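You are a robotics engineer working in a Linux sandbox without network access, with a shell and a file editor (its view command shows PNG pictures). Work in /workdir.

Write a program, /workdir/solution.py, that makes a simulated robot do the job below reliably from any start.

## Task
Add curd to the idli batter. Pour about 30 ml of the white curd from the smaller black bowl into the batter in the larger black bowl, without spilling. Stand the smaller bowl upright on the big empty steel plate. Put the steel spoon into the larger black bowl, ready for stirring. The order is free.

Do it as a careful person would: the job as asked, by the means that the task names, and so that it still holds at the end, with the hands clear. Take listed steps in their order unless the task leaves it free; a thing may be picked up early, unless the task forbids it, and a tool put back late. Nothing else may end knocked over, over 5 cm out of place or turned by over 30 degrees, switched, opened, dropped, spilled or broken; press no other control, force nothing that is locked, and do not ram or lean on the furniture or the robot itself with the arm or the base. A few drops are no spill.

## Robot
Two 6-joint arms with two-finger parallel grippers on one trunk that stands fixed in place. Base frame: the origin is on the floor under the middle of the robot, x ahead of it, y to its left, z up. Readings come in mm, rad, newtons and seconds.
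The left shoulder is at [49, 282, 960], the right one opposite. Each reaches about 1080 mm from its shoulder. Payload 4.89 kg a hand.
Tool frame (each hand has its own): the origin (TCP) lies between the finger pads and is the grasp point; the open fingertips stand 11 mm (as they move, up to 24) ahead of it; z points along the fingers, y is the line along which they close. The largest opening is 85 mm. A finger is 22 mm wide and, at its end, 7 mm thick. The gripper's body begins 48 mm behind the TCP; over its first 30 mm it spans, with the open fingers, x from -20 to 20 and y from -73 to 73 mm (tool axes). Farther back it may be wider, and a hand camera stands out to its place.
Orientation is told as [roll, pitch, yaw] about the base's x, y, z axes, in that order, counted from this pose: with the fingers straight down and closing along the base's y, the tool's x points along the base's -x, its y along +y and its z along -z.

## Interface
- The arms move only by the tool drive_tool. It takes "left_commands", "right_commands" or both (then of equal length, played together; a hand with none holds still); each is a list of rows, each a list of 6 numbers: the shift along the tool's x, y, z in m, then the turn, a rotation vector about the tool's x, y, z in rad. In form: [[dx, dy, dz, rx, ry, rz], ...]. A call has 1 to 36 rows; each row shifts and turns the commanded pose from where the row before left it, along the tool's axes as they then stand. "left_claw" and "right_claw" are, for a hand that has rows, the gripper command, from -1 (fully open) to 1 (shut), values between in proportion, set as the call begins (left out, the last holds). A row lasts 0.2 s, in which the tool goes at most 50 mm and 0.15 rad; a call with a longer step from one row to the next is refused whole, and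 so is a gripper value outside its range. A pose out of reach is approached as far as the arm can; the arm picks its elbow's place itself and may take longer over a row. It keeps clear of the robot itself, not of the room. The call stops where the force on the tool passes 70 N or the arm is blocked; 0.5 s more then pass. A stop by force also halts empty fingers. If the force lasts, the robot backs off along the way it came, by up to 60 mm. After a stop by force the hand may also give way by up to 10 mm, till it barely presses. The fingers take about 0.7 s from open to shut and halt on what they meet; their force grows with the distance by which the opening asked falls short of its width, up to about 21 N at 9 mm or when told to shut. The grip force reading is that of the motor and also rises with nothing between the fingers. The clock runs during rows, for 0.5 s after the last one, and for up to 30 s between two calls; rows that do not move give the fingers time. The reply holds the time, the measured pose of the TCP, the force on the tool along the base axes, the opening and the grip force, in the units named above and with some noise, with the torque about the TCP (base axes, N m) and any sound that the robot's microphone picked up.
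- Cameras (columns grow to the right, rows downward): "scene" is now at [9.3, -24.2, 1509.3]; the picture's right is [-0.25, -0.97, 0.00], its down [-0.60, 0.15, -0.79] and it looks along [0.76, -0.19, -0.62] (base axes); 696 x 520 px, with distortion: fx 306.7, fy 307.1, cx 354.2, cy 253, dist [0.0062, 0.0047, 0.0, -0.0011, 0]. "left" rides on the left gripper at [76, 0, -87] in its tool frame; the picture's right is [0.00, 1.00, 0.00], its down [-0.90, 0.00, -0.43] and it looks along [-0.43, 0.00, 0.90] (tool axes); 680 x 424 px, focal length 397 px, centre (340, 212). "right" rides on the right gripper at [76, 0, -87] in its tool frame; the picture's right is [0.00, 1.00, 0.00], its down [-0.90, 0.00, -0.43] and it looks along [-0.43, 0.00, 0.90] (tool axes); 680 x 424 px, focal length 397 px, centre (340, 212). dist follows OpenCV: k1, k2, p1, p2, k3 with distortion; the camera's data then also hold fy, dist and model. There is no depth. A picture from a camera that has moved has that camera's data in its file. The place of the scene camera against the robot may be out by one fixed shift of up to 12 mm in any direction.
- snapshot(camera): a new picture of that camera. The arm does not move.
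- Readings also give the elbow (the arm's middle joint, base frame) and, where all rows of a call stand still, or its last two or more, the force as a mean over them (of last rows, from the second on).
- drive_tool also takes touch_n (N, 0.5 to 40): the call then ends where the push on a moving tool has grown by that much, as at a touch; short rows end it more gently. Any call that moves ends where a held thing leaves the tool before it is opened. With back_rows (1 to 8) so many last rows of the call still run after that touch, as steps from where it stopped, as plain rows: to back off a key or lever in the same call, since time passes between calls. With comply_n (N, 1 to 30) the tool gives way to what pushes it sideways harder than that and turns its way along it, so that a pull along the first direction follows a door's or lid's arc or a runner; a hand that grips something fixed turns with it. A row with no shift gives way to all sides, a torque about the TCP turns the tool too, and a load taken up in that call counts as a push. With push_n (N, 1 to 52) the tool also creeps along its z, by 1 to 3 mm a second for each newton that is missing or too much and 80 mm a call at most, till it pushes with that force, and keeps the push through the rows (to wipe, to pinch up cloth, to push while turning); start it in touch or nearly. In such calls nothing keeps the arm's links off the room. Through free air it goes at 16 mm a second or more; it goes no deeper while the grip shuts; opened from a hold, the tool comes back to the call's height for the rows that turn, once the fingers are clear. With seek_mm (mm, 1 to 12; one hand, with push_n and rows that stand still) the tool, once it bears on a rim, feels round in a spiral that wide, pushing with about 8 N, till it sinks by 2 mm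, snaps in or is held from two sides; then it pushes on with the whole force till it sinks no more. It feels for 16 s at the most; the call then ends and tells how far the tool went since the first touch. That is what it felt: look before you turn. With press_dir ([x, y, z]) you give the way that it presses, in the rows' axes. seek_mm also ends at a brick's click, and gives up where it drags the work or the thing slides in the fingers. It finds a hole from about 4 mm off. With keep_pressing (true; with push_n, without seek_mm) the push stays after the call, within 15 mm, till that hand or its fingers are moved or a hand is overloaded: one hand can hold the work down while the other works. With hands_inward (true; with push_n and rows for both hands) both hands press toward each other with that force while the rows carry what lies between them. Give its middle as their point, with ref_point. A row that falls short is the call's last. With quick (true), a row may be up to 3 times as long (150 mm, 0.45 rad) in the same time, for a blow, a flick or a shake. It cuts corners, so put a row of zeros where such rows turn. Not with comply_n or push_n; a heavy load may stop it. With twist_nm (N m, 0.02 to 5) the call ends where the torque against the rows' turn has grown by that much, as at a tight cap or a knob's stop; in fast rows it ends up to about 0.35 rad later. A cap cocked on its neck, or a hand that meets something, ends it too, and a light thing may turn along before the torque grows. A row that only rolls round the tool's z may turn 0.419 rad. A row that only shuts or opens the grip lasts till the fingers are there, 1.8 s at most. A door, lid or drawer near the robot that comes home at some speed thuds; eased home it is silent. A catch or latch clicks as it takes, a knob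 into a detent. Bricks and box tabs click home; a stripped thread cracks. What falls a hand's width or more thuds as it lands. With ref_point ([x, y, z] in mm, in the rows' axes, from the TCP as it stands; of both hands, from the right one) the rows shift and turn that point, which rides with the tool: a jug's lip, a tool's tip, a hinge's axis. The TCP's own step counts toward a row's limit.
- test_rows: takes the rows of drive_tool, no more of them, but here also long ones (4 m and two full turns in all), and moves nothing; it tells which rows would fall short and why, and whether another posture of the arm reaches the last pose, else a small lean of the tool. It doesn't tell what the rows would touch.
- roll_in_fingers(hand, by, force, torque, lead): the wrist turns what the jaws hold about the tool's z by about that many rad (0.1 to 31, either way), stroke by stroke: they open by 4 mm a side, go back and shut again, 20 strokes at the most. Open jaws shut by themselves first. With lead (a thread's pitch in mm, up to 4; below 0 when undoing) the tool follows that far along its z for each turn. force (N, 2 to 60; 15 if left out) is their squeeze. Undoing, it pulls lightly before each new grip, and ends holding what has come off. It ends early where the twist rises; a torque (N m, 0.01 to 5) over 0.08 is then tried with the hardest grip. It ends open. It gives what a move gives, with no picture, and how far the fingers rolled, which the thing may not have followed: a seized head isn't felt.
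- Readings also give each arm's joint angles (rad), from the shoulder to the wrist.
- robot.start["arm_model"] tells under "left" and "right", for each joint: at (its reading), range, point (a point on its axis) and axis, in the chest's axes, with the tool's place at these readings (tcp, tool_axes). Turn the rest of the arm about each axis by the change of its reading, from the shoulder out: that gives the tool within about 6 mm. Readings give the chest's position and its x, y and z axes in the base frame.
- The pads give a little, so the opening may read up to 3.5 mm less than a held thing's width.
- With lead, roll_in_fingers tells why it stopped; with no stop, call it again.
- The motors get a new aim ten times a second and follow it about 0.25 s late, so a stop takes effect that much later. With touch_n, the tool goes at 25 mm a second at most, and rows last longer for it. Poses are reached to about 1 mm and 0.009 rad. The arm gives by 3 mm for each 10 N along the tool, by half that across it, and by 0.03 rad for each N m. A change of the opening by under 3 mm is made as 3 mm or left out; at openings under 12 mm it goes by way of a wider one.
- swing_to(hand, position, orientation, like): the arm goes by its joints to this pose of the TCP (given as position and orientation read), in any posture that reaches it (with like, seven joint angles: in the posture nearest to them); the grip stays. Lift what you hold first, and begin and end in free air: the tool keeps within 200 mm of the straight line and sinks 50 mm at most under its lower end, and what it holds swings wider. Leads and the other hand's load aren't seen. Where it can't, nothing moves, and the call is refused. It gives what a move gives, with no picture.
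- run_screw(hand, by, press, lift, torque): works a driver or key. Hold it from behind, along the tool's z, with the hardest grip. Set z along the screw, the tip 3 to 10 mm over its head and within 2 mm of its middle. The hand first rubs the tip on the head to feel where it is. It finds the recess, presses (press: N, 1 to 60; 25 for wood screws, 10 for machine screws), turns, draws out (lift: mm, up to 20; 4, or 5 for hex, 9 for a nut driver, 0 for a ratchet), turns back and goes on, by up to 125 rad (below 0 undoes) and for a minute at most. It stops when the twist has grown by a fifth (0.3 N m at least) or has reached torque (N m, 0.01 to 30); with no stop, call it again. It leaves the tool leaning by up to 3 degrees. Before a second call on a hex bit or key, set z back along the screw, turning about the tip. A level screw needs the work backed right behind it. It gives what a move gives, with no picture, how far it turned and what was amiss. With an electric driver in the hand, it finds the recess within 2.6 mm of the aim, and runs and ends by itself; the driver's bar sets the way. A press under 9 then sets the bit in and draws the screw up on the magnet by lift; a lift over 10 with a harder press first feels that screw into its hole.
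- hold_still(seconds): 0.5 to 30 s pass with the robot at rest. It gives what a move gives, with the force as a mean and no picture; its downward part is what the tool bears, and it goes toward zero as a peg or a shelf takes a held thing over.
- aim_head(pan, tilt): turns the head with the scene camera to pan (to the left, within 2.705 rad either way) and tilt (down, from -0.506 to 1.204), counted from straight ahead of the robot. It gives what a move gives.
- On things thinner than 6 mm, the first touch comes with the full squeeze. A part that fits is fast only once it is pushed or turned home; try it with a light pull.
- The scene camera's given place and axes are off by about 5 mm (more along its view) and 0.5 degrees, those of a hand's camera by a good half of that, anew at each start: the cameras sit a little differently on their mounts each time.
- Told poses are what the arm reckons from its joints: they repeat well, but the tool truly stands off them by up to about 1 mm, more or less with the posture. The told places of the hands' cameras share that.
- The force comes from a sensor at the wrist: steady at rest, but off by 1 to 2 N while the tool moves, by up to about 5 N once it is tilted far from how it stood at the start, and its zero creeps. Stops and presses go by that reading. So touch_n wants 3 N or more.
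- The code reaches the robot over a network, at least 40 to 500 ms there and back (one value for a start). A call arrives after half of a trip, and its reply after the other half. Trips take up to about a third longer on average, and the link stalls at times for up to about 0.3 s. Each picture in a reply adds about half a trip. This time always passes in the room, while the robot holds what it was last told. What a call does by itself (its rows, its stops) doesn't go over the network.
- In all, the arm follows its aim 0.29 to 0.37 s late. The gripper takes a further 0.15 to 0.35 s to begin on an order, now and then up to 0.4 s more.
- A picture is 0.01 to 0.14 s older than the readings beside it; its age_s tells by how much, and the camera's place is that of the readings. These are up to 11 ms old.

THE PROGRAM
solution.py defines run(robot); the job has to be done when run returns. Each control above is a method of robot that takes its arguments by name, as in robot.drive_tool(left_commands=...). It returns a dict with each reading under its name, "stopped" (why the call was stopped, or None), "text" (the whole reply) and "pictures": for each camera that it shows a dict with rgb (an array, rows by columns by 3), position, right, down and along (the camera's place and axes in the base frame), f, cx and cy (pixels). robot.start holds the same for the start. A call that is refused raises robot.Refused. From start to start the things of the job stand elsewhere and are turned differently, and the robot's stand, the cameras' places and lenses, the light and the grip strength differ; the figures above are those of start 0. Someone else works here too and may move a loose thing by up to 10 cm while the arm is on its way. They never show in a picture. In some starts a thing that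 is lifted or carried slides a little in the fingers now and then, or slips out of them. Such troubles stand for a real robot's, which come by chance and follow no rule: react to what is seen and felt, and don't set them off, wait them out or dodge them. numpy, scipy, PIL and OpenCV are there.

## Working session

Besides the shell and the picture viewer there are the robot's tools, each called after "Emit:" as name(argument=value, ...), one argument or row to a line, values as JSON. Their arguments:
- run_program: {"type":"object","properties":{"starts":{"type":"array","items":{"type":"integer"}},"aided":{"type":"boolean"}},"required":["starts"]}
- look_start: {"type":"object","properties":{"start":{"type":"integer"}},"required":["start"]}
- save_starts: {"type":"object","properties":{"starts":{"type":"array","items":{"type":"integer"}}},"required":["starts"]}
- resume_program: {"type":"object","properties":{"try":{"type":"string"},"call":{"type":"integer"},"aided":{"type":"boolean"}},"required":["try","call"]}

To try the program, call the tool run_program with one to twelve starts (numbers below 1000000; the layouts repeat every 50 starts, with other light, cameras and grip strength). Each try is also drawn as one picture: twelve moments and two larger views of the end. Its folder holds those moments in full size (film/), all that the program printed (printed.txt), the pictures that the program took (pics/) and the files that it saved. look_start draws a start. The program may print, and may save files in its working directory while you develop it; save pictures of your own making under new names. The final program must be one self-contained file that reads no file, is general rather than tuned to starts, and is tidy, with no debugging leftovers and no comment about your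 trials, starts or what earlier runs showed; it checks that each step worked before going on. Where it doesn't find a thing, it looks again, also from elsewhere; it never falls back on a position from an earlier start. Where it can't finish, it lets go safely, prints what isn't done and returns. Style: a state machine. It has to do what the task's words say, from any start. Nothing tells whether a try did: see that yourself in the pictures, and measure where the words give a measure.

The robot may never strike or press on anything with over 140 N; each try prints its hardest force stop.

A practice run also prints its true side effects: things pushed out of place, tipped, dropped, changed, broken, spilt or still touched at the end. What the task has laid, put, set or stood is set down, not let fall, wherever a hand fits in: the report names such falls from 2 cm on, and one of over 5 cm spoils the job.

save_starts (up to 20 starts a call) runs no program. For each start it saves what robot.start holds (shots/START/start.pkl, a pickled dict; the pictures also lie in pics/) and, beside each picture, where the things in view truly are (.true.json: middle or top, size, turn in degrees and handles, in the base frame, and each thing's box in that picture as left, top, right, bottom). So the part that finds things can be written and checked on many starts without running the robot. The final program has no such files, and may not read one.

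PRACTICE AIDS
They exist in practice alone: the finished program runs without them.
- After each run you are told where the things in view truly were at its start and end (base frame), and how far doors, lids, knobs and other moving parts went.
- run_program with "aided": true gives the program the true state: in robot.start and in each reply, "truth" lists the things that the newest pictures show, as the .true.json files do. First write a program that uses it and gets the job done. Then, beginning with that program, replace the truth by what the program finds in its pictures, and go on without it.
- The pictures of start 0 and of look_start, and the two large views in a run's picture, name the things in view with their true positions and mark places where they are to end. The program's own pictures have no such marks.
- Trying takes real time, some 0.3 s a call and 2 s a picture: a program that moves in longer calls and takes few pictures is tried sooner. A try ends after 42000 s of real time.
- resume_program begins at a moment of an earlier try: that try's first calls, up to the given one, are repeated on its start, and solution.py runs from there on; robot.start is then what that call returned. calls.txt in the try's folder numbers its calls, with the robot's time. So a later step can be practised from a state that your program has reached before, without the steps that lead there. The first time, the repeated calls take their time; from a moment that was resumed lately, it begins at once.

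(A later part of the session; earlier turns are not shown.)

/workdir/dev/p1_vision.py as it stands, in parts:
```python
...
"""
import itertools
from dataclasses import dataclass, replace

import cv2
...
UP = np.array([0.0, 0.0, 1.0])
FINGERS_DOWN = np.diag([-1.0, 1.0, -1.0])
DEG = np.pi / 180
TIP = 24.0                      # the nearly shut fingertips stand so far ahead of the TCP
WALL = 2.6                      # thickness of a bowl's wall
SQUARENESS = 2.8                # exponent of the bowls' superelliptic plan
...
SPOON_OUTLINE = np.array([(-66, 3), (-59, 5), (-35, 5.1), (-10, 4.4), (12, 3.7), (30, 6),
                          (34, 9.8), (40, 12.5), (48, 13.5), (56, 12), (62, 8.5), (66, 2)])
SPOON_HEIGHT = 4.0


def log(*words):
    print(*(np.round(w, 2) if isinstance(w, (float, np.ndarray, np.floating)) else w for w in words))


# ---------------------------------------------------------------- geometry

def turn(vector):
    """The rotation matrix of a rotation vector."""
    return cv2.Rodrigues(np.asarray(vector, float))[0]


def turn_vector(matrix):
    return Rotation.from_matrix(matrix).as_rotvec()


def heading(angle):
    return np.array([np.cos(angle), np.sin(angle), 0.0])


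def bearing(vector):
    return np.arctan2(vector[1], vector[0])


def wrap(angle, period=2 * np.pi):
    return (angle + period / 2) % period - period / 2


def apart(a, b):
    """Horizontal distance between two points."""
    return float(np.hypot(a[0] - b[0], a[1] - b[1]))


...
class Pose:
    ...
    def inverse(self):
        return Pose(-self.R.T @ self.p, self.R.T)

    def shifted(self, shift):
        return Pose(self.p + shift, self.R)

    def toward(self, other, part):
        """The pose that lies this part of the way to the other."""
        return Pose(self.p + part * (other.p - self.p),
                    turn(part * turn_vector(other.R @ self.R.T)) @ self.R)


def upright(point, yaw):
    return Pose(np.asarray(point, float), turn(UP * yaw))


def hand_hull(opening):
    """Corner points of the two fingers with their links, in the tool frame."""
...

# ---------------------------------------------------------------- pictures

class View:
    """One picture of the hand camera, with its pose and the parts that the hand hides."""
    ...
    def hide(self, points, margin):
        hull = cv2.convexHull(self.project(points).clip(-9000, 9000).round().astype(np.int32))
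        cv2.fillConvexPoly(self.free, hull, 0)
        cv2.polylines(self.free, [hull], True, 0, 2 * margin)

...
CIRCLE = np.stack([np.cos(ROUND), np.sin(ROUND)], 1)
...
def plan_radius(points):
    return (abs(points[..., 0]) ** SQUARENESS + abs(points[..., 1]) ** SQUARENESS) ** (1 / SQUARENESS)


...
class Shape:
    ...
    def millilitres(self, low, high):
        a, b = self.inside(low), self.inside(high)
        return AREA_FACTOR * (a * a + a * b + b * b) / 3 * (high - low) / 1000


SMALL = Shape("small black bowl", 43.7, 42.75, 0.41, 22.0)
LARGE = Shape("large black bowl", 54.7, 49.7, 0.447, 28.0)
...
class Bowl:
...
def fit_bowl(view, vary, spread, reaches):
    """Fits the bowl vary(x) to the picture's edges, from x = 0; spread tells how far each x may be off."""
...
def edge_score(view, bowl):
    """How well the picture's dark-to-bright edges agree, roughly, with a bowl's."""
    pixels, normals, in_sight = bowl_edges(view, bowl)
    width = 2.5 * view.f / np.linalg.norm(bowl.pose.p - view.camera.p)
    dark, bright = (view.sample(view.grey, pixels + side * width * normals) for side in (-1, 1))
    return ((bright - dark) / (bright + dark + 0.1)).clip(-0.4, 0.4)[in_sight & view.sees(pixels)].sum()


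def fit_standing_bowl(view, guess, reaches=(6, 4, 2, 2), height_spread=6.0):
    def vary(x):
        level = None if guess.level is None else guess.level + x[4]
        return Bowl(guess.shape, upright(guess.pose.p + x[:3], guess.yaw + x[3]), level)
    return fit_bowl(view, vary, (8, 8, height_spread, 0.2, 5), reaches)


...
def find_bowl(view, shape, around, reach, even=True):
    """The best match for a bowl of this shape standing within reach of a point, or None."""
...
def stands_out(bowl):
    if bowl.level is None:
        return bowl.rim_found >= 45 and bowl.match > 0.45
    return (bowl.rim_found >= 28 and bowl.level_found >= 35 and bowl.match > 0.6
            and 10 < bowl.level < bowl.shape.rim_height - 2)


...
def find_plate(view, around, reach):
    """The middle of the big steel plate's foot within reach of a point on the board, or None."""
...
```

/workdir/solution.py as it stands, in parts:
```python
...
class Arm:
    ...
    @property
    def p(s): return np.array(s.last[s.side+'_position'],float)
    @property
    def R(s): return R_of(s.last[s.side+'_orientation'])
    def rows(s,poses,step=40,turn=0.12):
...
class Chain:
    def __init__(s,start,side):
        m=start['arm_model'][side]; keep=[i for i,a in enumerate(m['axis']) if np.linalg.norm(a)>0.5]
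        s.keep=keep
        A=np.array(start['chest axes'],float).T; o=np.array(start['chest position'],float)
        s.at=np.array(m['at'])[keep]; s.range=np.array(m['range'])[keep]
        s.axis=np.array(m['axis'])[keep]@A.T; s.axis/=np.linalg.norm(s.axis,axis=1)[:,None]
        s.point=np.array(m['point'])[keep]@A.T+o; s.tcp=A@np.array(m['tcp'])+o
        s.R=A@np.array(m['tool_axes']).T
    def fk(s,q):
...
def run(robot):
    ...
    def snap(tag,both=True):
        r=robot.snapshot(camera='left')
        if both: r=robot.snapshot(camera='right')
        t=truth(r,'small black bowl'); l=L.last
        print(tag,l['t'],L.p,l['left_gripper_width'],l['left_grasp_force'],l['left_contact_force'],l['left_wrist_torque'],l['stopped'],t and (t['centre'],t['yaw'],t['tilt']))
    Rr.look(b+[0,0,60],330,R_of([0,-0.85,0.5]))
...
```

```bash
cd /workdir; cat > dev/p2_arm.py <<'E'


# ---------------------------------------------------------------- the arm

class Trouble(Exception):
    """A step went wrong in a way that the state machine may get over."""


class Arm:
    """One arm: its kinematics, its moves and its last readings."""

    def __init__(self, robot, side):
        self.robot, self.side = robot, side
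        model = robot.start["arm_model"][side]
        chest = Pose(np.array(robot.start["chest position"]), np.array(robot.start["chest axes"]).T)
        self.real = np.linalg.norm(model["axis"], axis=1) > 0.5
        axes = np.array(model["axis"])[self.real] @ chest.R.T
        self.axes = axes / np.linalg.norm(axes, axis=1, keepdims=True)
        self.points = chest(np.array(model["point"])[self.real])
        self.rest = np.array(model["at"])[self.real]
        self.limits = np.array(model["range"])[self.real]
        self.rest_tool = chest @ Pose(np.array(model["tcp"]), np.array(model["tool_axes"]).T)
        self.lowest_wrist = -np.inf
        self.read(robot.start)

    def read(self, reply):
        def own(name):
            return np.array(reply[f"{self.side}_{name}"], float)
        self.tool = Pose(own("position"), Rotation.from_euler("xyz", own("orientation")).as_matrix() @ FINGERS_DOWN)
        self.joints = own("joint angles")[self.real]
        self.opening = float(own("gripper_width"))
        self.force = own("contact_force")
        self.time = reply["t"]

    def forward(self, joints):
        """The tool's pose, and a point and the axis of each joint."""
        link = Pose(np.zeros(3), np.eye(3))
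        points, axes = [], []
        for axis, point, angle in zip(self.axes, self.points, joints - self.rest):
            points.append(link(point))
            axes.append(link.R @ axis)
            spin = turn(axis * angle)
            link = link @ Pose(point - spin @ point, spin)
        return link @ self.rest_tool, np.array(points), np.array(axes)

    def solve(self, pose, joints):
        """Joint angles for a pose, found from the given ones, and the wrist's height; or None."""
        for _ in range(25):
            tool, points, axes = self.forward(joints)
            error = np.concatenate([(pose.p - tool.p) / 300, cv2.Rodrigues(pose.R @ tool.R.T)[0].ravel()])
            if np.abs(error).max() < 2e-3:
                return joints, points[3:5, 2].min()
            jacobian = np.vstack([np.cross(axes, tool.p - points).T / 300, axes.T])
            change = jacobian.T @ np.linalg.solve(jacobian @ jacobian.T + 1e-3 * np.eye(6), error)
            joints = joints + change * min(1.0, 0.5 / max(np.abs(change).max(), 1e-9))
        return None

    def strain(self, poses, joints=None):
        """How near a run of poses comes to the arm's limits, from 0 (easy) to inf (beyond them).
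        It starts from the given joints or, without any, as suits the first pose."""
        worst = 0.0
        for pose in poses:
            found = self.solve(pose, self.rest if joints is None else joints)
            if found is None:
                return np.inf
            if joints is None:
                found[0][5] = wrap(found[0][5])
            joints, wrist = found
            spare = np.minimum(joints - self.limits[:, 0], self.limits[:, 1] - joints)
            spare = min(spare.min() - 0.12, abs(np.sin(joints[4])) - 0.3, (wrist - self.lowest_wrist) / 80)
            if spare < 0:
                return np.inf
            worst = max(worst, 1 - spare / 0.45)
        return worst

    def drive(self, rows, **options):
        """Plays rows; returns why they were stopped, or None."""
        for first in range(0, len(rows), 36):
            reply = self.robot.drive_tool(**{f"{self.side}_commands": rows[first:first + 36]}, **options)
            self.read(reply)
            if reply["stopped"]:
                log("stopped:", reply["stopped"])
                return reply["stopped"]
        return None

    def rows(self, legs, step, angle, ease=True):
        """Rows along the legs, each a list of poses; the tool slows down at the end of each leg."""
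        rows, here = [], self.tool
        for leg in legs:
            poses = [here, *leg]
            marks = np.cumsum([0] + [max(np.linalg.norm(b.p - a.p) / step,
                                         np.linalg.norm(turn_vector(b.R @ a.R.T)) / angle, 1e-6)
                                     for a, b in zip(poses, poses[1:])])
            count = int(np.ceil(marks[-1])) + (2 if ease and marks[-1] > 0.4 else 0)
            speeds = np.minimum(np.minimum(np.arange(1, count + 1), np.arange(count, 0, -1)), 3 if ease else 1)
            for mark in speeds.cumsum() / speeds.sum() * marks[-1]:
                k = min(np.searchsorted(marks, mark), len(poses) - 1)
                there = poses[k - 1].toward(poses[k], (mark - marks[k - 1]) / (marks[k] - marks[k - 1]))
                change = here.inverse() @ there
                rows.append([*(change.p / 1000).tolist(), *turn_vector(change.R).tolist()])
                here = there
        return rows

    def move(self, *legs, step=40.0, angle=0.12, opening=None):
        """Goes through free air along the legs and checks that it got there."""
        options = {} if opening is None else {f"{self.side}_claw": 1 - opening / 42.5}
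        stopped = self.drive(self.rows(legs, step, angle), **options)
        miss = self.tool.inverse() @ legs[-1][-1]
        if stopped or np.linalg.norm(miss.p) > 6 or np.linalg.norm(turn_vector(miss.R)) > 0.05:
            raise Trouble(f"the {self.side} hand did not get where it should ({stopped or 'it fell short'})")

    def feel(self, goal, step, force=4.0):
        """Goes slowly toward a pose; returns whether a touch ended the move."""
        return self.drive(self.rows([[goal]], step, 0.05, ease=False), touch_n=force) is not None

    def grip(self, opening):
        self.drive([[0.0] * 6], **{f"{self.side}_claw": 1 - opening / 42.5})

    def wait(self, seconds):
        self.read(self.robot.hold_still(seconds=seconds))

    def route(self, goal, height, load=None):
        """Legs that take the tool (or its load, given in the tool frame) up to a height, across and
        down to the goal, turning about the vertical the way that the wrist allows; or None."""
        load = load or Pose(np.zeros(3), np.eye(3))
        start, end = self.tool @ load, goal @ load
        first, last = (pose.shifted(UP * max(0.0, height - pose.p[2])) for pose in (start, end))
        *_, z, w = Rotation.from_matrix(last.R @ first.R.T).as_quat()
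        short = wrap(2 * np.arctan2(z, w))
        for spin, lead in itertools.product((short, short - np.copysign(2 * np.pi, short)), (1.0, 0.4, 2.5)):
            unspun = Pose(last.p, turn(-UP * spin) @ last.R)
            across = [Pose(first.toward(last, part ** (1 / lead)).p,
                           turn(UP * spin * part) @ first.toward(unspun, part).R)
                      for part in np.linspace(0, 1, 8 + int(4 * abs(spin)))[1:]]
            legs = [[pose @ load.inverse() for pose in leg] for leg in ([first], across, [end])]
            if self.strain(itertools.chain(*legs[1:]), self.joints) < np.inf:
                return legs
        return None

    def travel(self, goal, height, load=None, **options):
        legs = self.route(goal, height, load)
        if legs is None:
            raise Trouble("no way leads to the next pose")
        self.move(*legs, **options)


# ---------------------------------------------------------------- the hand camera

def told_camera(picture):
    axes = np.stack([picture["right"], picture["down"], picture["along"]], 1)
    return Pose(np.array(picture["position"], float), Rotation.from_matrix(axes).as_matrix())


class Eye:
    """The hand camera. From the bowls that it sees from several sides it learns how it truly
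    sits on its mount and how high the board is."""

    def __init__(self, robot, arm):
        self.robot, self.arm = robot, arm
        self.mount = arm.tool.inverse() @ told_camera(robot.start["pictures"][arm.side])
        self.error = Pose(np.zeros(3), np.eye(3))
        self.board = BOARD_GUESS
        self.stands, self.sightings = [], []

    def look(self):
        picture = self.robot.snapshot(camera=self.arm.side)["pictures"][self.arm.side]
        told = told_camera(picture)
        return View(picture, told @ self.error, told @ self.mount.inverse(), self.arm.opening)

    def look_at(self, target, distance, yaw):
        """Looks at a point, as steeply as the arm can and with the hand near this yaw; or gives None."""
        for pitch, aside in itertools.product((0.35, 0.15, -0.05, -0.25), (0.0, 0.5, -0.5, 1.0, -1.0)):
            R = turn(UP * (yaw + aside)) @ turn([0, pitch, 0]) @ FINGERS_DOWN
            pose = Pose(target - R @ self.mount([0, 0, distance]), R)
            if self.arm.strain([pose]) < 0.7:
                legs = self.arm.route(pose, self.board + CLEAR_HAND)
                if legs:
                    self.arm.move(*legs, opening=85)
                    return self.look()
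        return None

    def learn(self, view, bowl):
        """Takes in a sighting of a bowl that stands on the board; returns it with its place bettered."""
        stand = next((k for k, place in enumerate(self.stands) if apart(place, bowl.pose.p) < 12), len(self.stands))
        if stand == len(self.stands):
            self.stands.append(bowl.pose.p)
        self.sightings.append((stand, view.tool @ self.mount, view.camera.inverse()(bowl.pose.p)))
        count = 7 + 2 * len(self.stands)    # the mount's shift and turn, the board's height, the stands
        rows = [np.eye(7, count) / np.array([2.5, 2.5, 3.5, 0.005, 0.005, 0.005, 15.0])[:, None]]
        wanted = [rows[0][:, 6] * BOARD_GUESS]
        for k, told, local in self.sightings:
            row = np.zeros((3, count))
            row[:, :3], row[:, 3:6] = told.R, told.R @ np.cross(np.eye(3), local).T
            row[0, 7 + 2 * k] = row[1, 8 + 2 * k] = row[2, 6] = -1
            distance = np.linalg.norm(local)
            ray = told.R @ local / distance
            along = np.outer(ray, ray)
            weight = (np.eye(3) - along) / 0.5 + along / (0.5 + (distance / 230) ** 2)
            rows.append(weight @ row)
            wanted.append(-weight @ told(local))
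        x = np.linalg.lstsq(np.vstack(rows), np.concatenate(wanted), rcond=None)[0]
        self.error, self.board = Pose(x[:3], turn(x[3:6])), x[6]
        self.stands = [np.array([*place, self.board]) for place in x[7:].reshape(-1, 2)]
        log("learn", bowl.shape.name, bowl.pose.p, "->", self.stands[stand], x[:3], x[3:6] * 1000, "yaw", bowl.yaw / DEG,
            "level", bowl.level, bowl.rim_found, bowl.level_found, bowl.match)
        return replace(bowl, pose=upright(self.stands[stand], bowl.yaw))
E
cat > dev/p3_job.py <<'E'


# ---------------------------------------------------------------- poses for the job

def wall_pinch(side, hand, depth):
    """The tool in the small bowl's frame, with the fingertips this deep along one of its four
    walls; hand (1 or -1) tells on which side of the fingers the camera is."""
    out = heading(side * np.pi / 2)
    lean = np.arctan(SMALL.slope)
    z = -np.sin(lean) * out - np.cos(lean) * UP
    y = hand * (np.cos(lean) * out - np.sin(lean) * UP)
    top = out * SMALL.rim + UP * SMALL.rim_height - z * WALL / 2
    return Pose(top + z * (depth - TIP), np.stack([np.cross(y, z), y, z], 1))


def pouring_corner(side, hand):
    """The bearing, in the small bowl's frame, of the corner across from the fingers that the camera overlooks."""
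    return bearing(wall_pinch(side, hand, 0).R[:, 0] - heading(side * np.pi / 2))


def lip_of(corner):
    return heading(corner) * SMALL.rim * 2 ** (0.5 - 1 / SQUARENESS) + UP * SMALL.rim_height


def tilted_bowl(over, corner, way, tilt):
    """The small bowl, tilted toward the bearing way, with its corner over the middle of the large
    bowl and its body just clear of that bowl's rim."""
    R = turn(heading(way + np.pi / 2) * tilt) @ turn(UP * (way - corner))
    place = over - R @ lip_of(corner)
    place[2] = over[2] + LARGE.rim_height + POUR_GAP - (SMALL.body() @ R.T)[:, 2].min()
    return Pose(place, R)


def handle_pinch(hand):
    """The tool in the spoon's frame, fingertips on the board; with hand 1 the camera is over the spoon's head."""
    return Pose(np.array([SPOON_PINCH, 0.0, TIP]), np.diag([hand, -hand, -1.0]))


def spoon_in_bowl(bowl, way, gap):
    """The spoon with its head at the bottom of the large bowl and its handle over the rim at the bearing way."""
    rim = LARGE.rim / plan_radius(heading(way - bowl.yaw))
    slant = np.arctan2(LARGE.rim_height + WALL / 2 - SPOON_TIP_HEIGHT + 3, rim + SPOON_PAST_MIDDLE)
    R = turn(UP * (way + np.pi)) @ turn([0, slant, 0])
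    tip = bowl.pose.p - heading(way) * SPOON_PAST_MIDDLE + UP * (SPOON_TIP_HEIGHT + gap)
    return Pose(tip - R @ [SPOON_OUTLINE[-1, 0], 0, 5.0], R)


def hand_points(opening):
    """Points on the fingers, the gripper's body and the camera, in the tool frame."""
    fingers = hand_hull(opening)
    between = [(finger[:-2] + finger[2:]) / 2 for finger in fingers]
    body = [(42 * x, 42 * y, z) for x, y in CIRCLE[::15] for z in (-80, -140)]
    camera = list(itertools.product((60, 98), (-25, 25), (-70, -110)))
    return np.concatenate([*fingers, *between, body, camera])


def room_around(bowl, points):
    """How far the points keep from a standing bowl."""
    local = bowl.pose.inverse()(points)
    return np.maximum(plan_radius(local) - bowl.shape.rim, local[:, 2] - bowl.shape.rim_height).min() - WALL / 2


# ---------------------------------------------------------------- the job

class Job:
    """The state machine. Each state is a method that returns the next state."""

    def __init__(self, robot):
        self.robot = robot
        self.arm = Arm(robot, "left")
        self.eye = Eye(robot, self.arm)
        self.arm.lowest_wrist = BOARD_GUESS + CLEAR_WRIST
        self.large = self.small = self.plate = self.spoon = None    # where each was last seen
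        self.held = None            # the held thing's pose in the tool frame
        self.pinch = None           # side and hand of the grip on the small bowl
        self.way = None             # bearing of the pour
        self.first_level = None     # of the batter, before any curd
        self.gauge_error = None     # of the level as seen from the pouring pose
        self.poured, self.tilt = 0.0, 0.0
        self.open_tasks = [POUR, STAND, LAY]
        self.failed = []
        self.visits = Counter()

    def run(self):
        state = self.park
        while state:
            self.visits[state.__name__] += 1
            log(f"[{self.arm.time:.0f}]", state.__name__)
            if self.visits[state.__name__] > MOST_VISITS and state not in (self.next_task, self.give_up):
                state = self.give_up
            try:
                state = state()
            except (Trouble, self.robot.Refused) as trouble:
                print(f"{state.__name__}: {trouble}")
                state = None if state == self.finish else self.recover
        for task in self.failed + self.open_tasks:
            print(f"Not done: {task}.")

    # ---- between the tasks

    def park(self):
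        other = Arm(self.robot, "right")
        other.move([Pose(np.array(PARKING), FINGERS_DOWN)])
        return self.next_task

    def next_task(self):
        if POUR in self.open_tasks:
            return self.find_batter
        if STAND in self.open_tasks:
            return self.find_curd
        return self.find_spoon if LAY in self.open_tasks else self.finish

    def recover(self):
        """Gets clear after a trouble, and goes on from what the hand still holds."""
        if self.held is not None and not self.holding():
            self.held = None
        if self.held is None:
            self.arm.move([self.arm.tool.shifted(UP * np.clip(self.eye.board + CLEAR_HAND - self.arm.tool.p[2], 1, 80))])
            return self.next_task
        return self.put_back

    def put_back(self):
        """Sets the held thing down where it was taken from."""
        if self.pinch:
            self.level_bowl()
            self.set_bowl_down(self.small.pose)
        else:
            self.set_spoon_down(self.spoon)
        return self.next_task

    def give_up(self):
        """Lets go of what is held and leaves the present task undone."""
        if not self.open_tasks:
            return None
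        self.failed.append(self.open_tasks.pop(0))
        self.visits.clear()
        return self.recover

    def finish(self):
        self.arm.move([self.arm.tool.shifted(UP * np.clip(self.eye.board + 220 - self.arm.tool.p[2], 1, 120))])
        return None

    def done(self, task):
        self.open_tasks.remove(task)
        self.visits.clear()

    # ---- finding things

    def on_board(self, point):
        return np.array([point[0], point[1], self.eye.board])

    def search(self, find, places):
        """Looks over the board from one place after another until find(view, middle) gives something."""
        for (place, yaw) in itertools.chain(zip(places, itertools.repeat(-0.2)), zip(WHOLE_BOARD, itertools.repeat(1.0))):
            view = self.eye.look_at(self.on_board(place), 400, yaw)
            found = view and find(view, self.on_board(place))
            if found is not None:
                return found
        return None

    def locate_bowl(self, shape, last, yaw, even=True):
        """Finds a bowl and measures it from close by."""
        def find(view, around, reach=330):
            bowl = find_bowl(view, shape, around, reach, even)
            return bowl and self.eye.learn(view, bowl)

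        for _ in range(3):
            last = last or self.search(find, [FAR_BOARD, NEAR_BOARD])
            if last is None:
                break
            view = self.eye.look_at(last.pose.p + UP * 30, 215, yaw)
            bowl = view and find(view, last.pose.p, 130)
            if bowl and apart(bowl.pose.p, last.pose.p) < 30:
                return bowl, view
            last = bowl
        return None, None

    def find_batter(self):
        self.large, view = self.locate_bowl(LARGE, self.large, 1.2)
        if self.large is None:
            return self.give_up
        if self.first_level is None:
            self.first_level = self.large.level
        self.poured = LARGE.millilitres(self.first_level, self.large.level)
        self.small = self.small or find_bowl(view, SMALL, self.large.pose.p, 300, self.tilt == 0)
        return self.find_curd

    def find_curd(self):
        self.small, _ = self.locate_bowl(SMALL, self.small, -1.4, self.tilt == 0)
        return self.grip_bowl if self.small else self.give_up

    # ---- the small bowl

    def holding(self):
        return self.arm.opening > 1.5

    def leftward(self, tools, opening):
        """A cost for how far the low parts of the hand swing out to the left, where tall utensils stand."""
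        points = np.concatenate([tool(hand_points(opening)) for tool in tools])
        low = points[points[:, 2] < self.eye.board + 175]
        known = max(thing.pose.p[1] for thing in (self.small, self.large) if thing)
        return max(0.0, low[:, 1].max(initial=-np.inf) - known - 60) / 40

    def best_way(self, held, corner, now):
        """The easiest bearing in which to pour, for a bowl whose corner points to the bearing now, and its cost."""
        costs = []
        for way in now + np.arange(-150, 151, 30) * DEG:
            tools = [tilted_bowl(self.large.pose.p, corner, way, tilt) @ held.inverse()
                     for tilt in np.linspace(0, STEEPEST, 5)]
            costs.append((self.arm.strain(tools) + self.leftward(tools, 0) + 0.2 * abs(way - now), way))
        return min(costs)

    def plan_pinch(self):
        """The side and hand that suit the grip and the pour best."""
        plans = []
        for side, hand in itertools.product(range(4), (1, -1)):
            pinch = wall_pinch(side, hand, 14)
            tool = self.small.pose @ pinch
            back = tool.shifted(-tool.R[:, 2] * BACK_OFF)
            cost = self.arm.strain([back.shifted(UP * 60), back, tool, tool.shifted(UP * CARRY)])
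            if cost == np.inf or (self.large and room_around(self.large, tool(hand_points(WALL_GAP))) < 4):
                continue
            cost += self.leftward([tool], WALL_GAP) + max(0.0, -(self.small.pose.R @ heading(side * np.pi / 2))[1] - 0.5) * 3
            if POUR in self.open_tasks:
                corner = pouring_corner(side, hand)
                cost += self.best_way(pinch.inverse(), corner, self.small.yaw + corner)[0]
            plans.append((cost, side, hand))
        log("pinches", [(round(c, 2), s, h) for c, s, h in plans])
        if not plans or min(plans)[0] == np.inf:
            raise Trouble("no grip on the small bowl is within reach")
        return min(plans)[1:]

    def grip_bowl(self):
        side, hand = self.plan_pinch()
        headroom = SMALL.rim_height + WALL / 2 - (self.small.level or 27.0)
        pinch = wall_pinch(side, hand, np.clip(headroom * np.hypot(1, SMALL.slope) - 2, 9, 17))
        tool = self.small.pose @ pinch
        self.arm.travel(tool.shifted(-tool.R[:, 2] * BACK_OFF), self.eye.board + CLEAR_HAND, opening=WALL_GAP)
        view = self.eye.look()
        seen = fit_standing_bowl(view, self.small, (10, 6, 3, 2))
        if not stands_out(seen) or apart(seen.pose.p, self.small.pose.p) > 8:
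            print("The small bowl is not where it was.")
            self.small = find_bowl(view, SMALL, self.small.pose.p, 130, self.tilt == 0)
            return self.recover
        self.small = self.eye.learn(view, seen)
        tool = self.small.pose @ pinch
        self.arm.move([tool.shifted(-tool.R[:, 2] * 20)], step=15)
        if self.arm.feel(tool, 4) and np.linalg.norm(self.arm.tool.p - tool.p) > 3:
            self.arm.move([tool.shifted(-tool.R[:, 2] * BACK_OFF)], step=10)
            raise Trouble("the fingers met something on their way to the bowl's wall")
        self.arm.grip(0)
        if not self.holding() or self.arm.opening > 7:
            self.let_go(WALL_GAP)
            raise Trouble("the fingers did not get the bowl's wall")
        self.pinch, self.held = (side, hand), self.arm.tool.inverse() @ self.small.pose
        self.arm.move([self.arm.tool.shifted(UP * 10)], step=5)
        self.watch_bowl()
        return self.aim if POUR in self.open_tasks else self.stand_bowl

    def watch_bowl(self):
        """Takes a picture and follows how the small bowl sits in the fingers; returns the picture
        with that bowl masked out."""
        if not self.holding():
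            raise Trouble("the small bowl has left the fingers")
        view = self.eye.look()
        level = self.small.level if self.tilt == 0 else None
        tips = UP * (TIP - 6)

        def slid(held, x):
            spin = turn(x[3:])
            return Bowl(SMALL, view.tool @ Pose(tips - spin @ tips + x[:3], spin) @ held, level)

        guess = max((slid(self.held, np.array([dx, 0, dz, 0, ry, 0]))
                     for dx, dz, ry in itertools.product((0, -3, 3, -6, 6), (0, 3, 6, 9), (0, -0.08, 0.08))),
                    key=lambda bowl: edge_score(view, bowl))
        start = view.tool.inverse() @ guess.pose
        seen = fit_bowl(view, lambda x: slid(start, x), (3, 0.7, 3, 0.03, 0.06, 0.015), (8, 4, 2, 2))
        if seen.rim_found >= 25:
            self.held = view.tool.inverse() @ seen.pose
        out = heading(self.pinch[0] * np.pi / 2)
        depth = TIP - self.held(out * SMALL.rim + UP * SMALL.rim_height)[2] + WALL / 2
        log("held", self.held.p, turn_vector(self.held.R @ wall_pinch(*self.pinch, 0).R) / DEG, "depth", depth,
            seen.rim_found, seen.level_found, seen.match, "tilt", np.arccos(seen.pose.R[2, 2].clip(-1, 1)) / DEG)
        if depth < LEAST_DEPTH:
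            raise Trouble("the small bowl has slid to the fingertips")
        view.hide((view.tool @ self.held)(SMALL.body()), 8)
        return view

    def carry(self, pose):
        """Takes the small bowl, upright, to a pose."""
        self.arm.travel(pose @ self.held.inverse(), self.eye.board + CARRY, self.held, step=25, angle=0.09)

    def pouring_tool(self, tilt):
        return tilted_bowl(self.large.pose.p, pouring_corner(*self.pinch), self.way, tilt) @ self.held.inverse()

    def present_tilt(self):
        return np.arccos((self.arm.tool @ self.held).R[2, 2].clip(-1, 1))

    def tilt_to(self, tilt, angle):
        now = self.present_tilt()
        tilts = np.linspace(now, tilt, 2 + int(abs(tilt - now) / (5 * DEG)))[1:]
        self.arm.move([self.pouring_tool(one) for one in tilts], step=12, angle=angle)

    def level_bowl(self):
        if self.way is not None and self.present_tilt() > 15 * DEG:
            self.tilt_to(0.0, 0.08)
            self.arm.wait(2)

    def see_batter(self):
        """The large bowl as it shows beside the held one, or None if it is not at its place."""
        view = self.watch_bowl()
        lip = (view.tool @ self.held)(lip_of(pouring_corner(*self.pinch)))
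        if self.tilt > 0:
            view.hide([lip + corner for corner in itertools.product((-12, 12), (-12, 12), (0, -20))], 3)
        seen = fit_standing_bowl(view, self.large, (10, 6, 3, 2), 1.0)
        log("batter", seen.pose.p - self.large.pose.p, wrap(seen.yaw - self.large.yaw) / DEG, "level", seen.level, seen.rim_found, seen.level_found, seen.match)
        there = seen.rim_found >= 10 and seen.level_found >= 12 and seen.match > 0.4
        return (seen if there and apart(seen.pose.p, self.large.pose.p) < 8 else None), view

    def aim(self):
        """Brings the small bowl over the large one, and gauges the batter from there."""
        corner = pouring_corner(*self.pinch)
        cost, self.way = self.best_way(self.held, corner, bearing((self.arm.tool @ self.held).R @ heading(corner)))
        log("way", self.way / DEG, cost)
        if cost == np.inf:
            raise Trouble("the pour is out of reach with this grip")
        self.carry(tilted_bowl(self.large.pose.p, corner, self.way, 0.0).shifted(UP * GAUGE_LIFT))
        seen, _ = self.see_batter()
        if seen is None:
            return self.seek_batter
        self.gauge_error = LARGE.millilitres(self.first_level, seen.level) - self.poured
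        self.large = replace(seen, pose=upright(self.on_board(seen.pose.p), seen.yaw))
        return self.pour

    def seek_batter(self):
        """Finds the large bowl anew, with the small one in the hand."""
        print("The large bowl is not where it was.")
        here = self.arm.tool @ self.held
        for shift in ((0, 0, 110), (-60, 0, 110), (0, -70, 110), (0, 50, 110)):
            legs = self.arm.route(here.shifted(np.array(shift)) @ self.held.inverse(), 0, self.held)
            if legs:
                self.arm.move(*legs, step=25)
                seen = find_bowl(self.watch_bowl(), LARGE, self.large.pose.p, 150)
                if seen:
                    self.large = replace(seen, pose=upright(self.on_board(seen.pose.p), seen.yaw))
                    return self.aim
        self.large = None
        return self.put_back

    def pour(self):
        """Tilts the small bowl in steps that get finer as the batter nears the level wanted."""
        tilt = max(FIRST_TILT, self.tilt - 4 * DEG)
        self.arm.move([self.pouring_tool(0.0)], step=15)
        self.tilt_to(tilt, 0.06)
        self.tilt = max(self.tilt, tilt)
        error = None
        for _ in range(40):
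            seen, _ = self.see_batter()
            if seen is None:
                break
            self.large = replace(self.large, level=seen.level)
            amount = LARGE.millilitres(self.first_level, seen.level)
            error = amount - self.poured if error is None else error
            missing = AMOUNT - (amount - error)
            log(f"[{self.arm.time:.1f}] POUR tilt", tilt / DEG, "amount", amount, amount - error)
            if missing < 1.5:
                break
            tilt = min(tilt + np.clip(missing / 6, 1, 4) * DEG, STEEPEST)
            self.tilt = max(self.tilt, tilt)
            self.tilt_to(tilt, 0.04)
            self.arm.wait(1.5)
        self.level_bowl()
        return self.gauge

    def gauge(self):
        self.arm.move([self.pouring_tool(0.0).shifted(UP * GAUGE_LIFT)], step=15)
        seen, _ = self.see_batter()
        if seen is None:
            return self.seek_batter
        self.poured = LARGE.millilitres(self.first_level, seen.level) - self.gauge_error
        self.large = replace(self.large, level=seen.level)
        print(f"Poured {self.poured:.1f} ml.")
        if self.poured < AMOUNT - 3:
            return self.pour
        self.done(POUR)
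        return self.stand_bowl

    def stand_bowl(self):
        now = bearing((self.arm.tool @ self.held).R[:, 0])

        def best_stand(place, heights):
            cost, yaw = min((self.arm.strain([upright(place + UP * height, yaw) @ self.held.inverse() for height in heights])
                             + 0.2 * abs(yaw - now), yaw) for yaw in now + np.arange(-150, 151, 30) * DEG)
            return upright(place, yaw) if cost < np.inf else None

        for place in [PLATE_SIDE if self.plate is None else self.plate, *WHOLE_BOARD]:
            stand = best_stand(self.on_board(place), (170, CARRY))
            if stand:
                self.carry(stand.shifted(UP * 170))
                self.plate = find_plate(self.watch_bowl(), self.on_board(place), 220)
                if self.plate is not None:
                    break
        else:
            return self.give_up
        stand = best_stand(self.plate, (CARRY, 0))
        if stand is None:
            raise Trouble("the plate is out of reach with this grip")
        self.carry(stand.shifted(UP * CARRY))
        seen = find_plate(self.watch_bowl(), self.plate, 25)
        log("plate", self.plate, seen)
        if seen is None:
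            print("The plate is not where it was.")
            return self.stand_bowl
        self.set_bowl_down(stand)
        return self.check_bowl

    def set_bowl_down(self, stand):
        self.carry(stand.shifted(UP * 18))
        if not self.holding():
            raise Trouble("the small bowl has left the fingers")
        if not self.arm.feel(stand.shifted(-UP * 8) @ self.held.inverse(), 1.5, 3.5):
            raise Trouble("the small bowl met no ground")
        self.small = Bowl(SMALL, upright((self.arm.tool @ self.held).p, bearing(stand.R[:, 0])), self.small.level)
        log("set down", self.small.pose.p, self.arm.force)
        self.let_go(WALL_GAP)

    def let_go(self, opening):
        self.arm.grip(opening)
        self.held = self.pinch = None
        self.arm.move([self.arm.tool.shifted(-self.arm.tool.R[:, 2] * BACK_OFF)], step=12)

    def check_bowl(self):
        self.done(STAND)
        for yaw in (-0.7, 0.7):
            view = self.eye.look_at(self.small.pose.p + UP * 30, 300, yaw)
            seen = find_bowl(view, SMALL, self.small.pose.p, 60, False)
            log("check bowl", seen and (seen.pose.p, seen.rim_found, seen.match), find_plate(view, self.plate, 100))
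        return self.next_task

    # ---- the spoon

    def find_spoon(self):
        self.large, _ = self.locate_bowl(LARGE, self.large, 1.2)
        if self.large is None:
            return self.give_up
        log("TOP VIEW ml", LARGE.millilitres(self.first_level, self.large.level))
        self.spoon = self.search(lambda view, around: find_spoon(view, around, 260), [NEAR_BOARD, FAR_BOARD])
        return self.grip_spoon if self.spoon else self.give_up

    def best_rest(self, held):
        """The easiest corner of the large bowl to lay the spoon's handle on: its cost and bearing."""
        costs = []
        for way in self.large.yaw + np.arange(45, 360, 90) * DEG:
            tools = [spoon_in_bowl(self.large, way, gap) @ held.inverse() for gap in (60, 0)]
            spin = abs(wrap(way + np.pi - bearing(self.spoon.R[:, 0])))
            costs.append((self.arm.strain(tools) + self.leftward(tools, HANDLE_GAP) + 0.1 * spin, way))
        return min(costs)

    def grip_spoon(self):
        plans = []
        for hand in (1, -1):
            tool = self.spoon @ handle_pinch(hand)
            cost = self.arm.strain([tool.shifted(UP * 110), tool]) + self.leftward([tool], HANDLE_GAP)
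            plans.append((cost + self.best_rest(handle_pinch(hand).inverse())[0] + 0.5 * (hand < 0), hand))
        cost, hand = min(plans)
        log("spoon plans", plans)
        if cost == np.inf:
            raise Trouble("no grip on the spoon is within reach")
        tool = self.spoon @ handle_pinch(hand)
        above = Pose(self.spoon.p + UP * 110 + tool.R[:, 0] * 5, tool.R)
        self.arm.travel(above, self.eye.board + CLEAR_HAND, opening=85)
        seen = find_spoon(self.eye.look(), self.spoon.p, 110)
        if seen is None:
            print("The spoon is not where it was.")
            return self.find_spoon
        moved = apart(seen.p, self.spoon.p) > 20 or (seen.R.T @ self.spoon.R)[0, 0] < 0.95
        self.spoon = seen
        log("spoon at", seen.p, bearing(seen.R[:, 0]) / DEG)
        if moved:
            return self.grip_spoon
        tool = self.spoon @ handle_pinch(hand)
        self.arm.move([tool.shifted(UP * 75)], opening=HANDLE_GAP)
        self.arm.feel(tool.shifted(UP * 7), 5)
        touched = self.arm.feel(tool.shifted(-UP * 6), 1.0)
        log("touch", touched, self.arm.tool.p - tool.p, self.arm.force)
        if not touched or self.arm.tool.p[2] > tool.p[2] + 3:
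            raise Trouble("the fingertips did not come down on the board beside the handle")
        self.arm.move([self.arm.tool.shifted(UP * 1.5)])
        log("eased", self.arm.tool.p - tool.p, self.arm.force)
        self.arm.grip(0)
        log("shut", self.arm.tool.p - tool.p, self.arm.force, self.arm.opening)
        if not 4 < self.arm.opening < 14:
            self.let_go(HANDLE_GAP)
            raise Trouble("the fingers did not get the spoon's handle")
        self.held = handle_pinch(hand).inverse()
        self.arm.move([self.arm.tool.shifted(UP * 12)], step=6)
        log("lifted", self.arm.opening)
        self.eye.look()
        return self.lay_spoon

    def lay_spoon(self):
        if not self.holding():
            raise Trouble("the spoon has left the fingers")
        cost, way = self.best_rest(self.held)
        if cost == np.inf:
            raise Trouble("the large bowl is out of reach with this grip")
        self.arm.travel(spoon_in_bowl(self.large, way, 65) @ self.held.inverse(), self.eye.board + CARRY + 25, self.held)
        view = self.eye.look()
        seen = fit_standing_bowl(view, self.large, (10, 6, 3, 2), 1.0)
        log("over", seen.pose.p - self.large.pose.p, seen.rim_found, seen.level_found, seen.match, self.arm.opening)
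        self.arm.move([spoon_in_bowl(self.large, way, 15) @ self.held.inverse()], step=15)
        touched = self.arm.feel(spoon_in_bowl(self.large, way, 0) @ self.held.inverse(), 1.5, 3.0)
        log("laid", touched, self.arm.force, self.arm.tool.p - (spoon_in_bowl(self.large, way, 0) @ self.held.inverse()).p)
        self.eye.look()
        self.let_go(HANDLE_GAP)
        self.way = way
        return self.check_spoon

    def check_spoon(self):
        self.done(LAY)
        for yaw in (-0.7, 0.7):
            view = self.eye.look_at(self.large.pose.p + UP * 30, 260, yaw)
        return self.next_task


def run(robot):
    Job(robot).run()
E
python3 - <<'E'
s=open('/workdir/dev/p1_vision.py').read()
s=s.replace("import itertools\n","import itertools\nfrom collections import Counter\n")
s=s.replace("SPOON_HEIGHT = 4.0\n",'''SPOON_HEIGHT = 4.0
BOARD_GUESS = 870.0             # rough height of the board; the camera measures it

AMOUNT = 30.0                   # ml of curd to pour
FIRST_TILT, STEEPEST = 28 * DEG, 85 * DEG
POUR_GAP = 14.0                 # between the small bowl's underside and the large bowl's rim
GAUGE_LIFT = 25.0
WALL_GAP, HANDLE_GAP = 26.0, 24.0   # openings of the fingers for the bowl's wall and the spoon's handle
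LEAST_DEPTH = 5.0               # of the fingertips on the bowl's wall
BACK_OFF = 45.0
SPOON_PINCH = -41.0             # place of the grip along the spoon
SPOON_PAST_MIDDLE, SPOON_TIP_HEIGHT = 14.0, 10.0
CARRY, CLEAR_HAND, CLEAR_WRIST = 80.0, 120.0, 205.0     # heights over the board
MOST_VISITS = 6

PARKING = (340.0, -480.0, 1250.0)
FAR_BOARD, NEAR_BOARD, PLATE_SIDE = (800, 190), (610, 150), (620, -170)
WHOLE_BOARD = [(600, 100), (780, 200), (620, -200), (800, -50), (560, 280), (880, 250), (500, -50)]

POUR = "pouring about 30 ml of curd into the batter"
STAND = "standing the small bowl on the steel plate"
LAY = "putting the spoon into the large bowl"
''')
open('/workdir/dev/p1_vision.py','w').write(s)
E
cat dev/p1_vision.py dev/p2_arm.py dev/p3_job.py > solution.py; python3 -c "import solution"
```

```text
(no output)
```

Emit:
run_program(
  starts=[10],
)

```text
start 10: the program ran to its end; ended at 569 s after 308 calls; force stops 0; side effects: none; picture: runs/010_start10/film.png
truly, at the start (base frame, mm): small black bowl middle [835.0, 233.0, 890.0], turned -86.0 degrees; large black bowl middle [696.0, 160.0, 894.0], turned 0.0 degrees; large steel plate middle [575.0, -190.0, 880.0], turned -90.0 degrees; steel spoon middle [565.0, 263.0, 872.0], turned 7.0 degrees; long spoon middle [593.0, 364.0, 880.0], turned -142.0 degrees; drink stirrer middle [598.0, 369.0, 884.0], turned 179.0 degrees; long spoon middle [593.0, 418.0, 880.0], turned 152.0 degrees; long spoon middle [598.0, 394.0, 870.0], turned -163.0 degrees; long spoon middle [592.0, 448.0, 880.0], turned 164.0 degrees; drink stirrer middle [652.0, 418.0, 898.0], turned 11.0 degrees; long spoon middle [641.0, 369.0, 875.0], turned -21.0 degrees; long spoon middle [642.0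, 398.0, 874.0], turned -29.0 degrees; long spoon middle [602.0, 433.0, 861.0], turned -161.0 degrees; long spoon middle [647.0, 457.0, 880.0], turned 28.0 degrees; green chilli middle [705.0, -86.0, 891.0], turned 83.0 degrees; green chilli middle [712.0, -98.0, 884.0], turned 176.0 degrees
truly, at the end (base frame, mm): small black bowl middle [832.0, 231.0, 890.0], turned -86.0 degrees; large black bowl middle [696.0, 160.0, 894.0], turned 0.0 degrees; large steel plate middle [575.0, -190.0, 880.0], turned -90.0 degrees; steel spoon middle [569.0, 281.0, 870.0], turned -4.0 degrees; long spoon middle [593.0, 364.0, 880.0], turned -142.0 degrees; drink stirrer middle [598.0, 369.0, 884.0], turned 179.0 degrees; long spoon middle [598.0, 394.0, 870.0], turned -163.0 degrees; long spoon middle [593.0, 418.0, 880.0], turned 152.0 degrees; long spoon middle [641.0, 369.0, 875.0], turned -21.0 degrees; long spoon middle [642.0, 398.0, 874.0], turned -29.0 degrees; drink stirrer middle [652.0, 418.0, 898.0], turned 11.0 degrees; long spoon middle [592.0, 448.0, 880.0], turned 164.0 degrees; long spoon middle [602.0, 433.0, 861.0], turned -161.0 degrees; long spoon middle [647.0, 457.0, 880.0], turned 28.0 degrees; cutlery caddy middle [620.0, 428.0, 834.0], turned -90.0 degrees; small spoon middle [597.0, 480.0, 823.0], turned -179.0 degrees
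[0.64 0.35 1.12] [0.1 1.6 0.3]
shut [-0.16  0.25  1.82] [-0.2  1.6  2.4] 0.0
grip_spoon: the fingers did not get the spoon's handle
[473] recover
[474] next_task
[474] find_spoon
learn large black bowl [695.05 159.77 867.89] -> [695.16 159.83 868.01] [-1.26 -2.32  0.55] [ 3.14 -8.07  0.64] yaw 0.37 level 35.08 120 116 0.98
TOP VIEW ml 13.46
spoon 0.72
[484] grip_spoon
spoon plans [(np.float64(inf), 1), (np.float64(3.225611915906957), -1)]
spoon 0.75
spoon at [568.4  264.   868.01] 2.0
stopped: stopped in row 11 (left hand): the force on the tool changed by as much as was asked; the commanded pose now lies on the row's line, as far along as the tool got
touch True [ 0.48  0.93 -0.01] [-0.4  1.6  1.1]
eased [0.38 0.93 1.09] [-0.8  1.8  0.3]
shut [0.28 0.73 1.69] [-0.5  2.1  1.8] 0.0
grip_spoon: the fingers did not get the spoon's handle
[503] recover
[505] next_task
[505] find_spoon
learn large black bowl [695.23 159.81 867.85] -> [695.16 159.83 868.  ] [-1.25 -2.32  0.55] [ 3.13 -8.09  0.61] yaw 0.31 level 35.08 120 116 0.98
TOP VIEW ml 13.42
spoon 0.58
[515] grip_spoon
spoon plans [(np.float64(inf), 1), (np.float64(3.671955759384628), -1)]
spoon 0.63
spoon at [568.8 273.6 868. ] -6.5
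stopped: stopped in row 10 (left hand): the force on the tool changed by as much as was asked; the commanded pose now lies on the row's line, as far along as the tool got
touch True [-0.16 -0.44 -0.3 ] [0.1 2.  1. ]
eased [-0.26 -0.34  0.7 ] [-0.6  1.9  0.8]
shut [ 0.04 -0.24  1.7 ] [-0.8  1.2  3.8] 0.0
grip_spoon: the fingers did not get the spoon's handle
[534] recover
[536] next_task
[536] find_spoon
learn large black bowl [695.17 160.13 867.88] -> [695.15 159.85 867.97] [-1.26 -2.33  0.56] [ 3.14 -8.05  0.71] yaw 0.33 level 35.09 120 115 0.98
TOP VIEW ml 13.49
spoon 0.52
[546] grip_spoon
spoon plans [(np.float64(inf), 1), (np.float64(3.696044368852625), -1)]
spoon 0.58
spoon at [570.   276.4  867.97] -6.0
stopped: stopped in row 10 (left hand): the force on the tool changed by as much as was asked; the commanded pose now lies on the row's line, as far along as the tool got
touch True [ 0.58 -0.09 -0.17] [-0.2  1.   0.9]
eased [ 0.68 -0.19  1.03] [-0.3  0.9  0.2]
shut [ 0.58 -0.29  1.93] [-0.8  1.4  2.8] 0.0
grip_spoon: the fingers did not get the spoon's handle
[565] recover
[565] recover
[567] next_task
[567] finish
Not done: pouring about 30 ml of curd into the batter.
Not done: standing the small bowl on the steel plate.
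Not done: putting the spoon into the large bowl.
```

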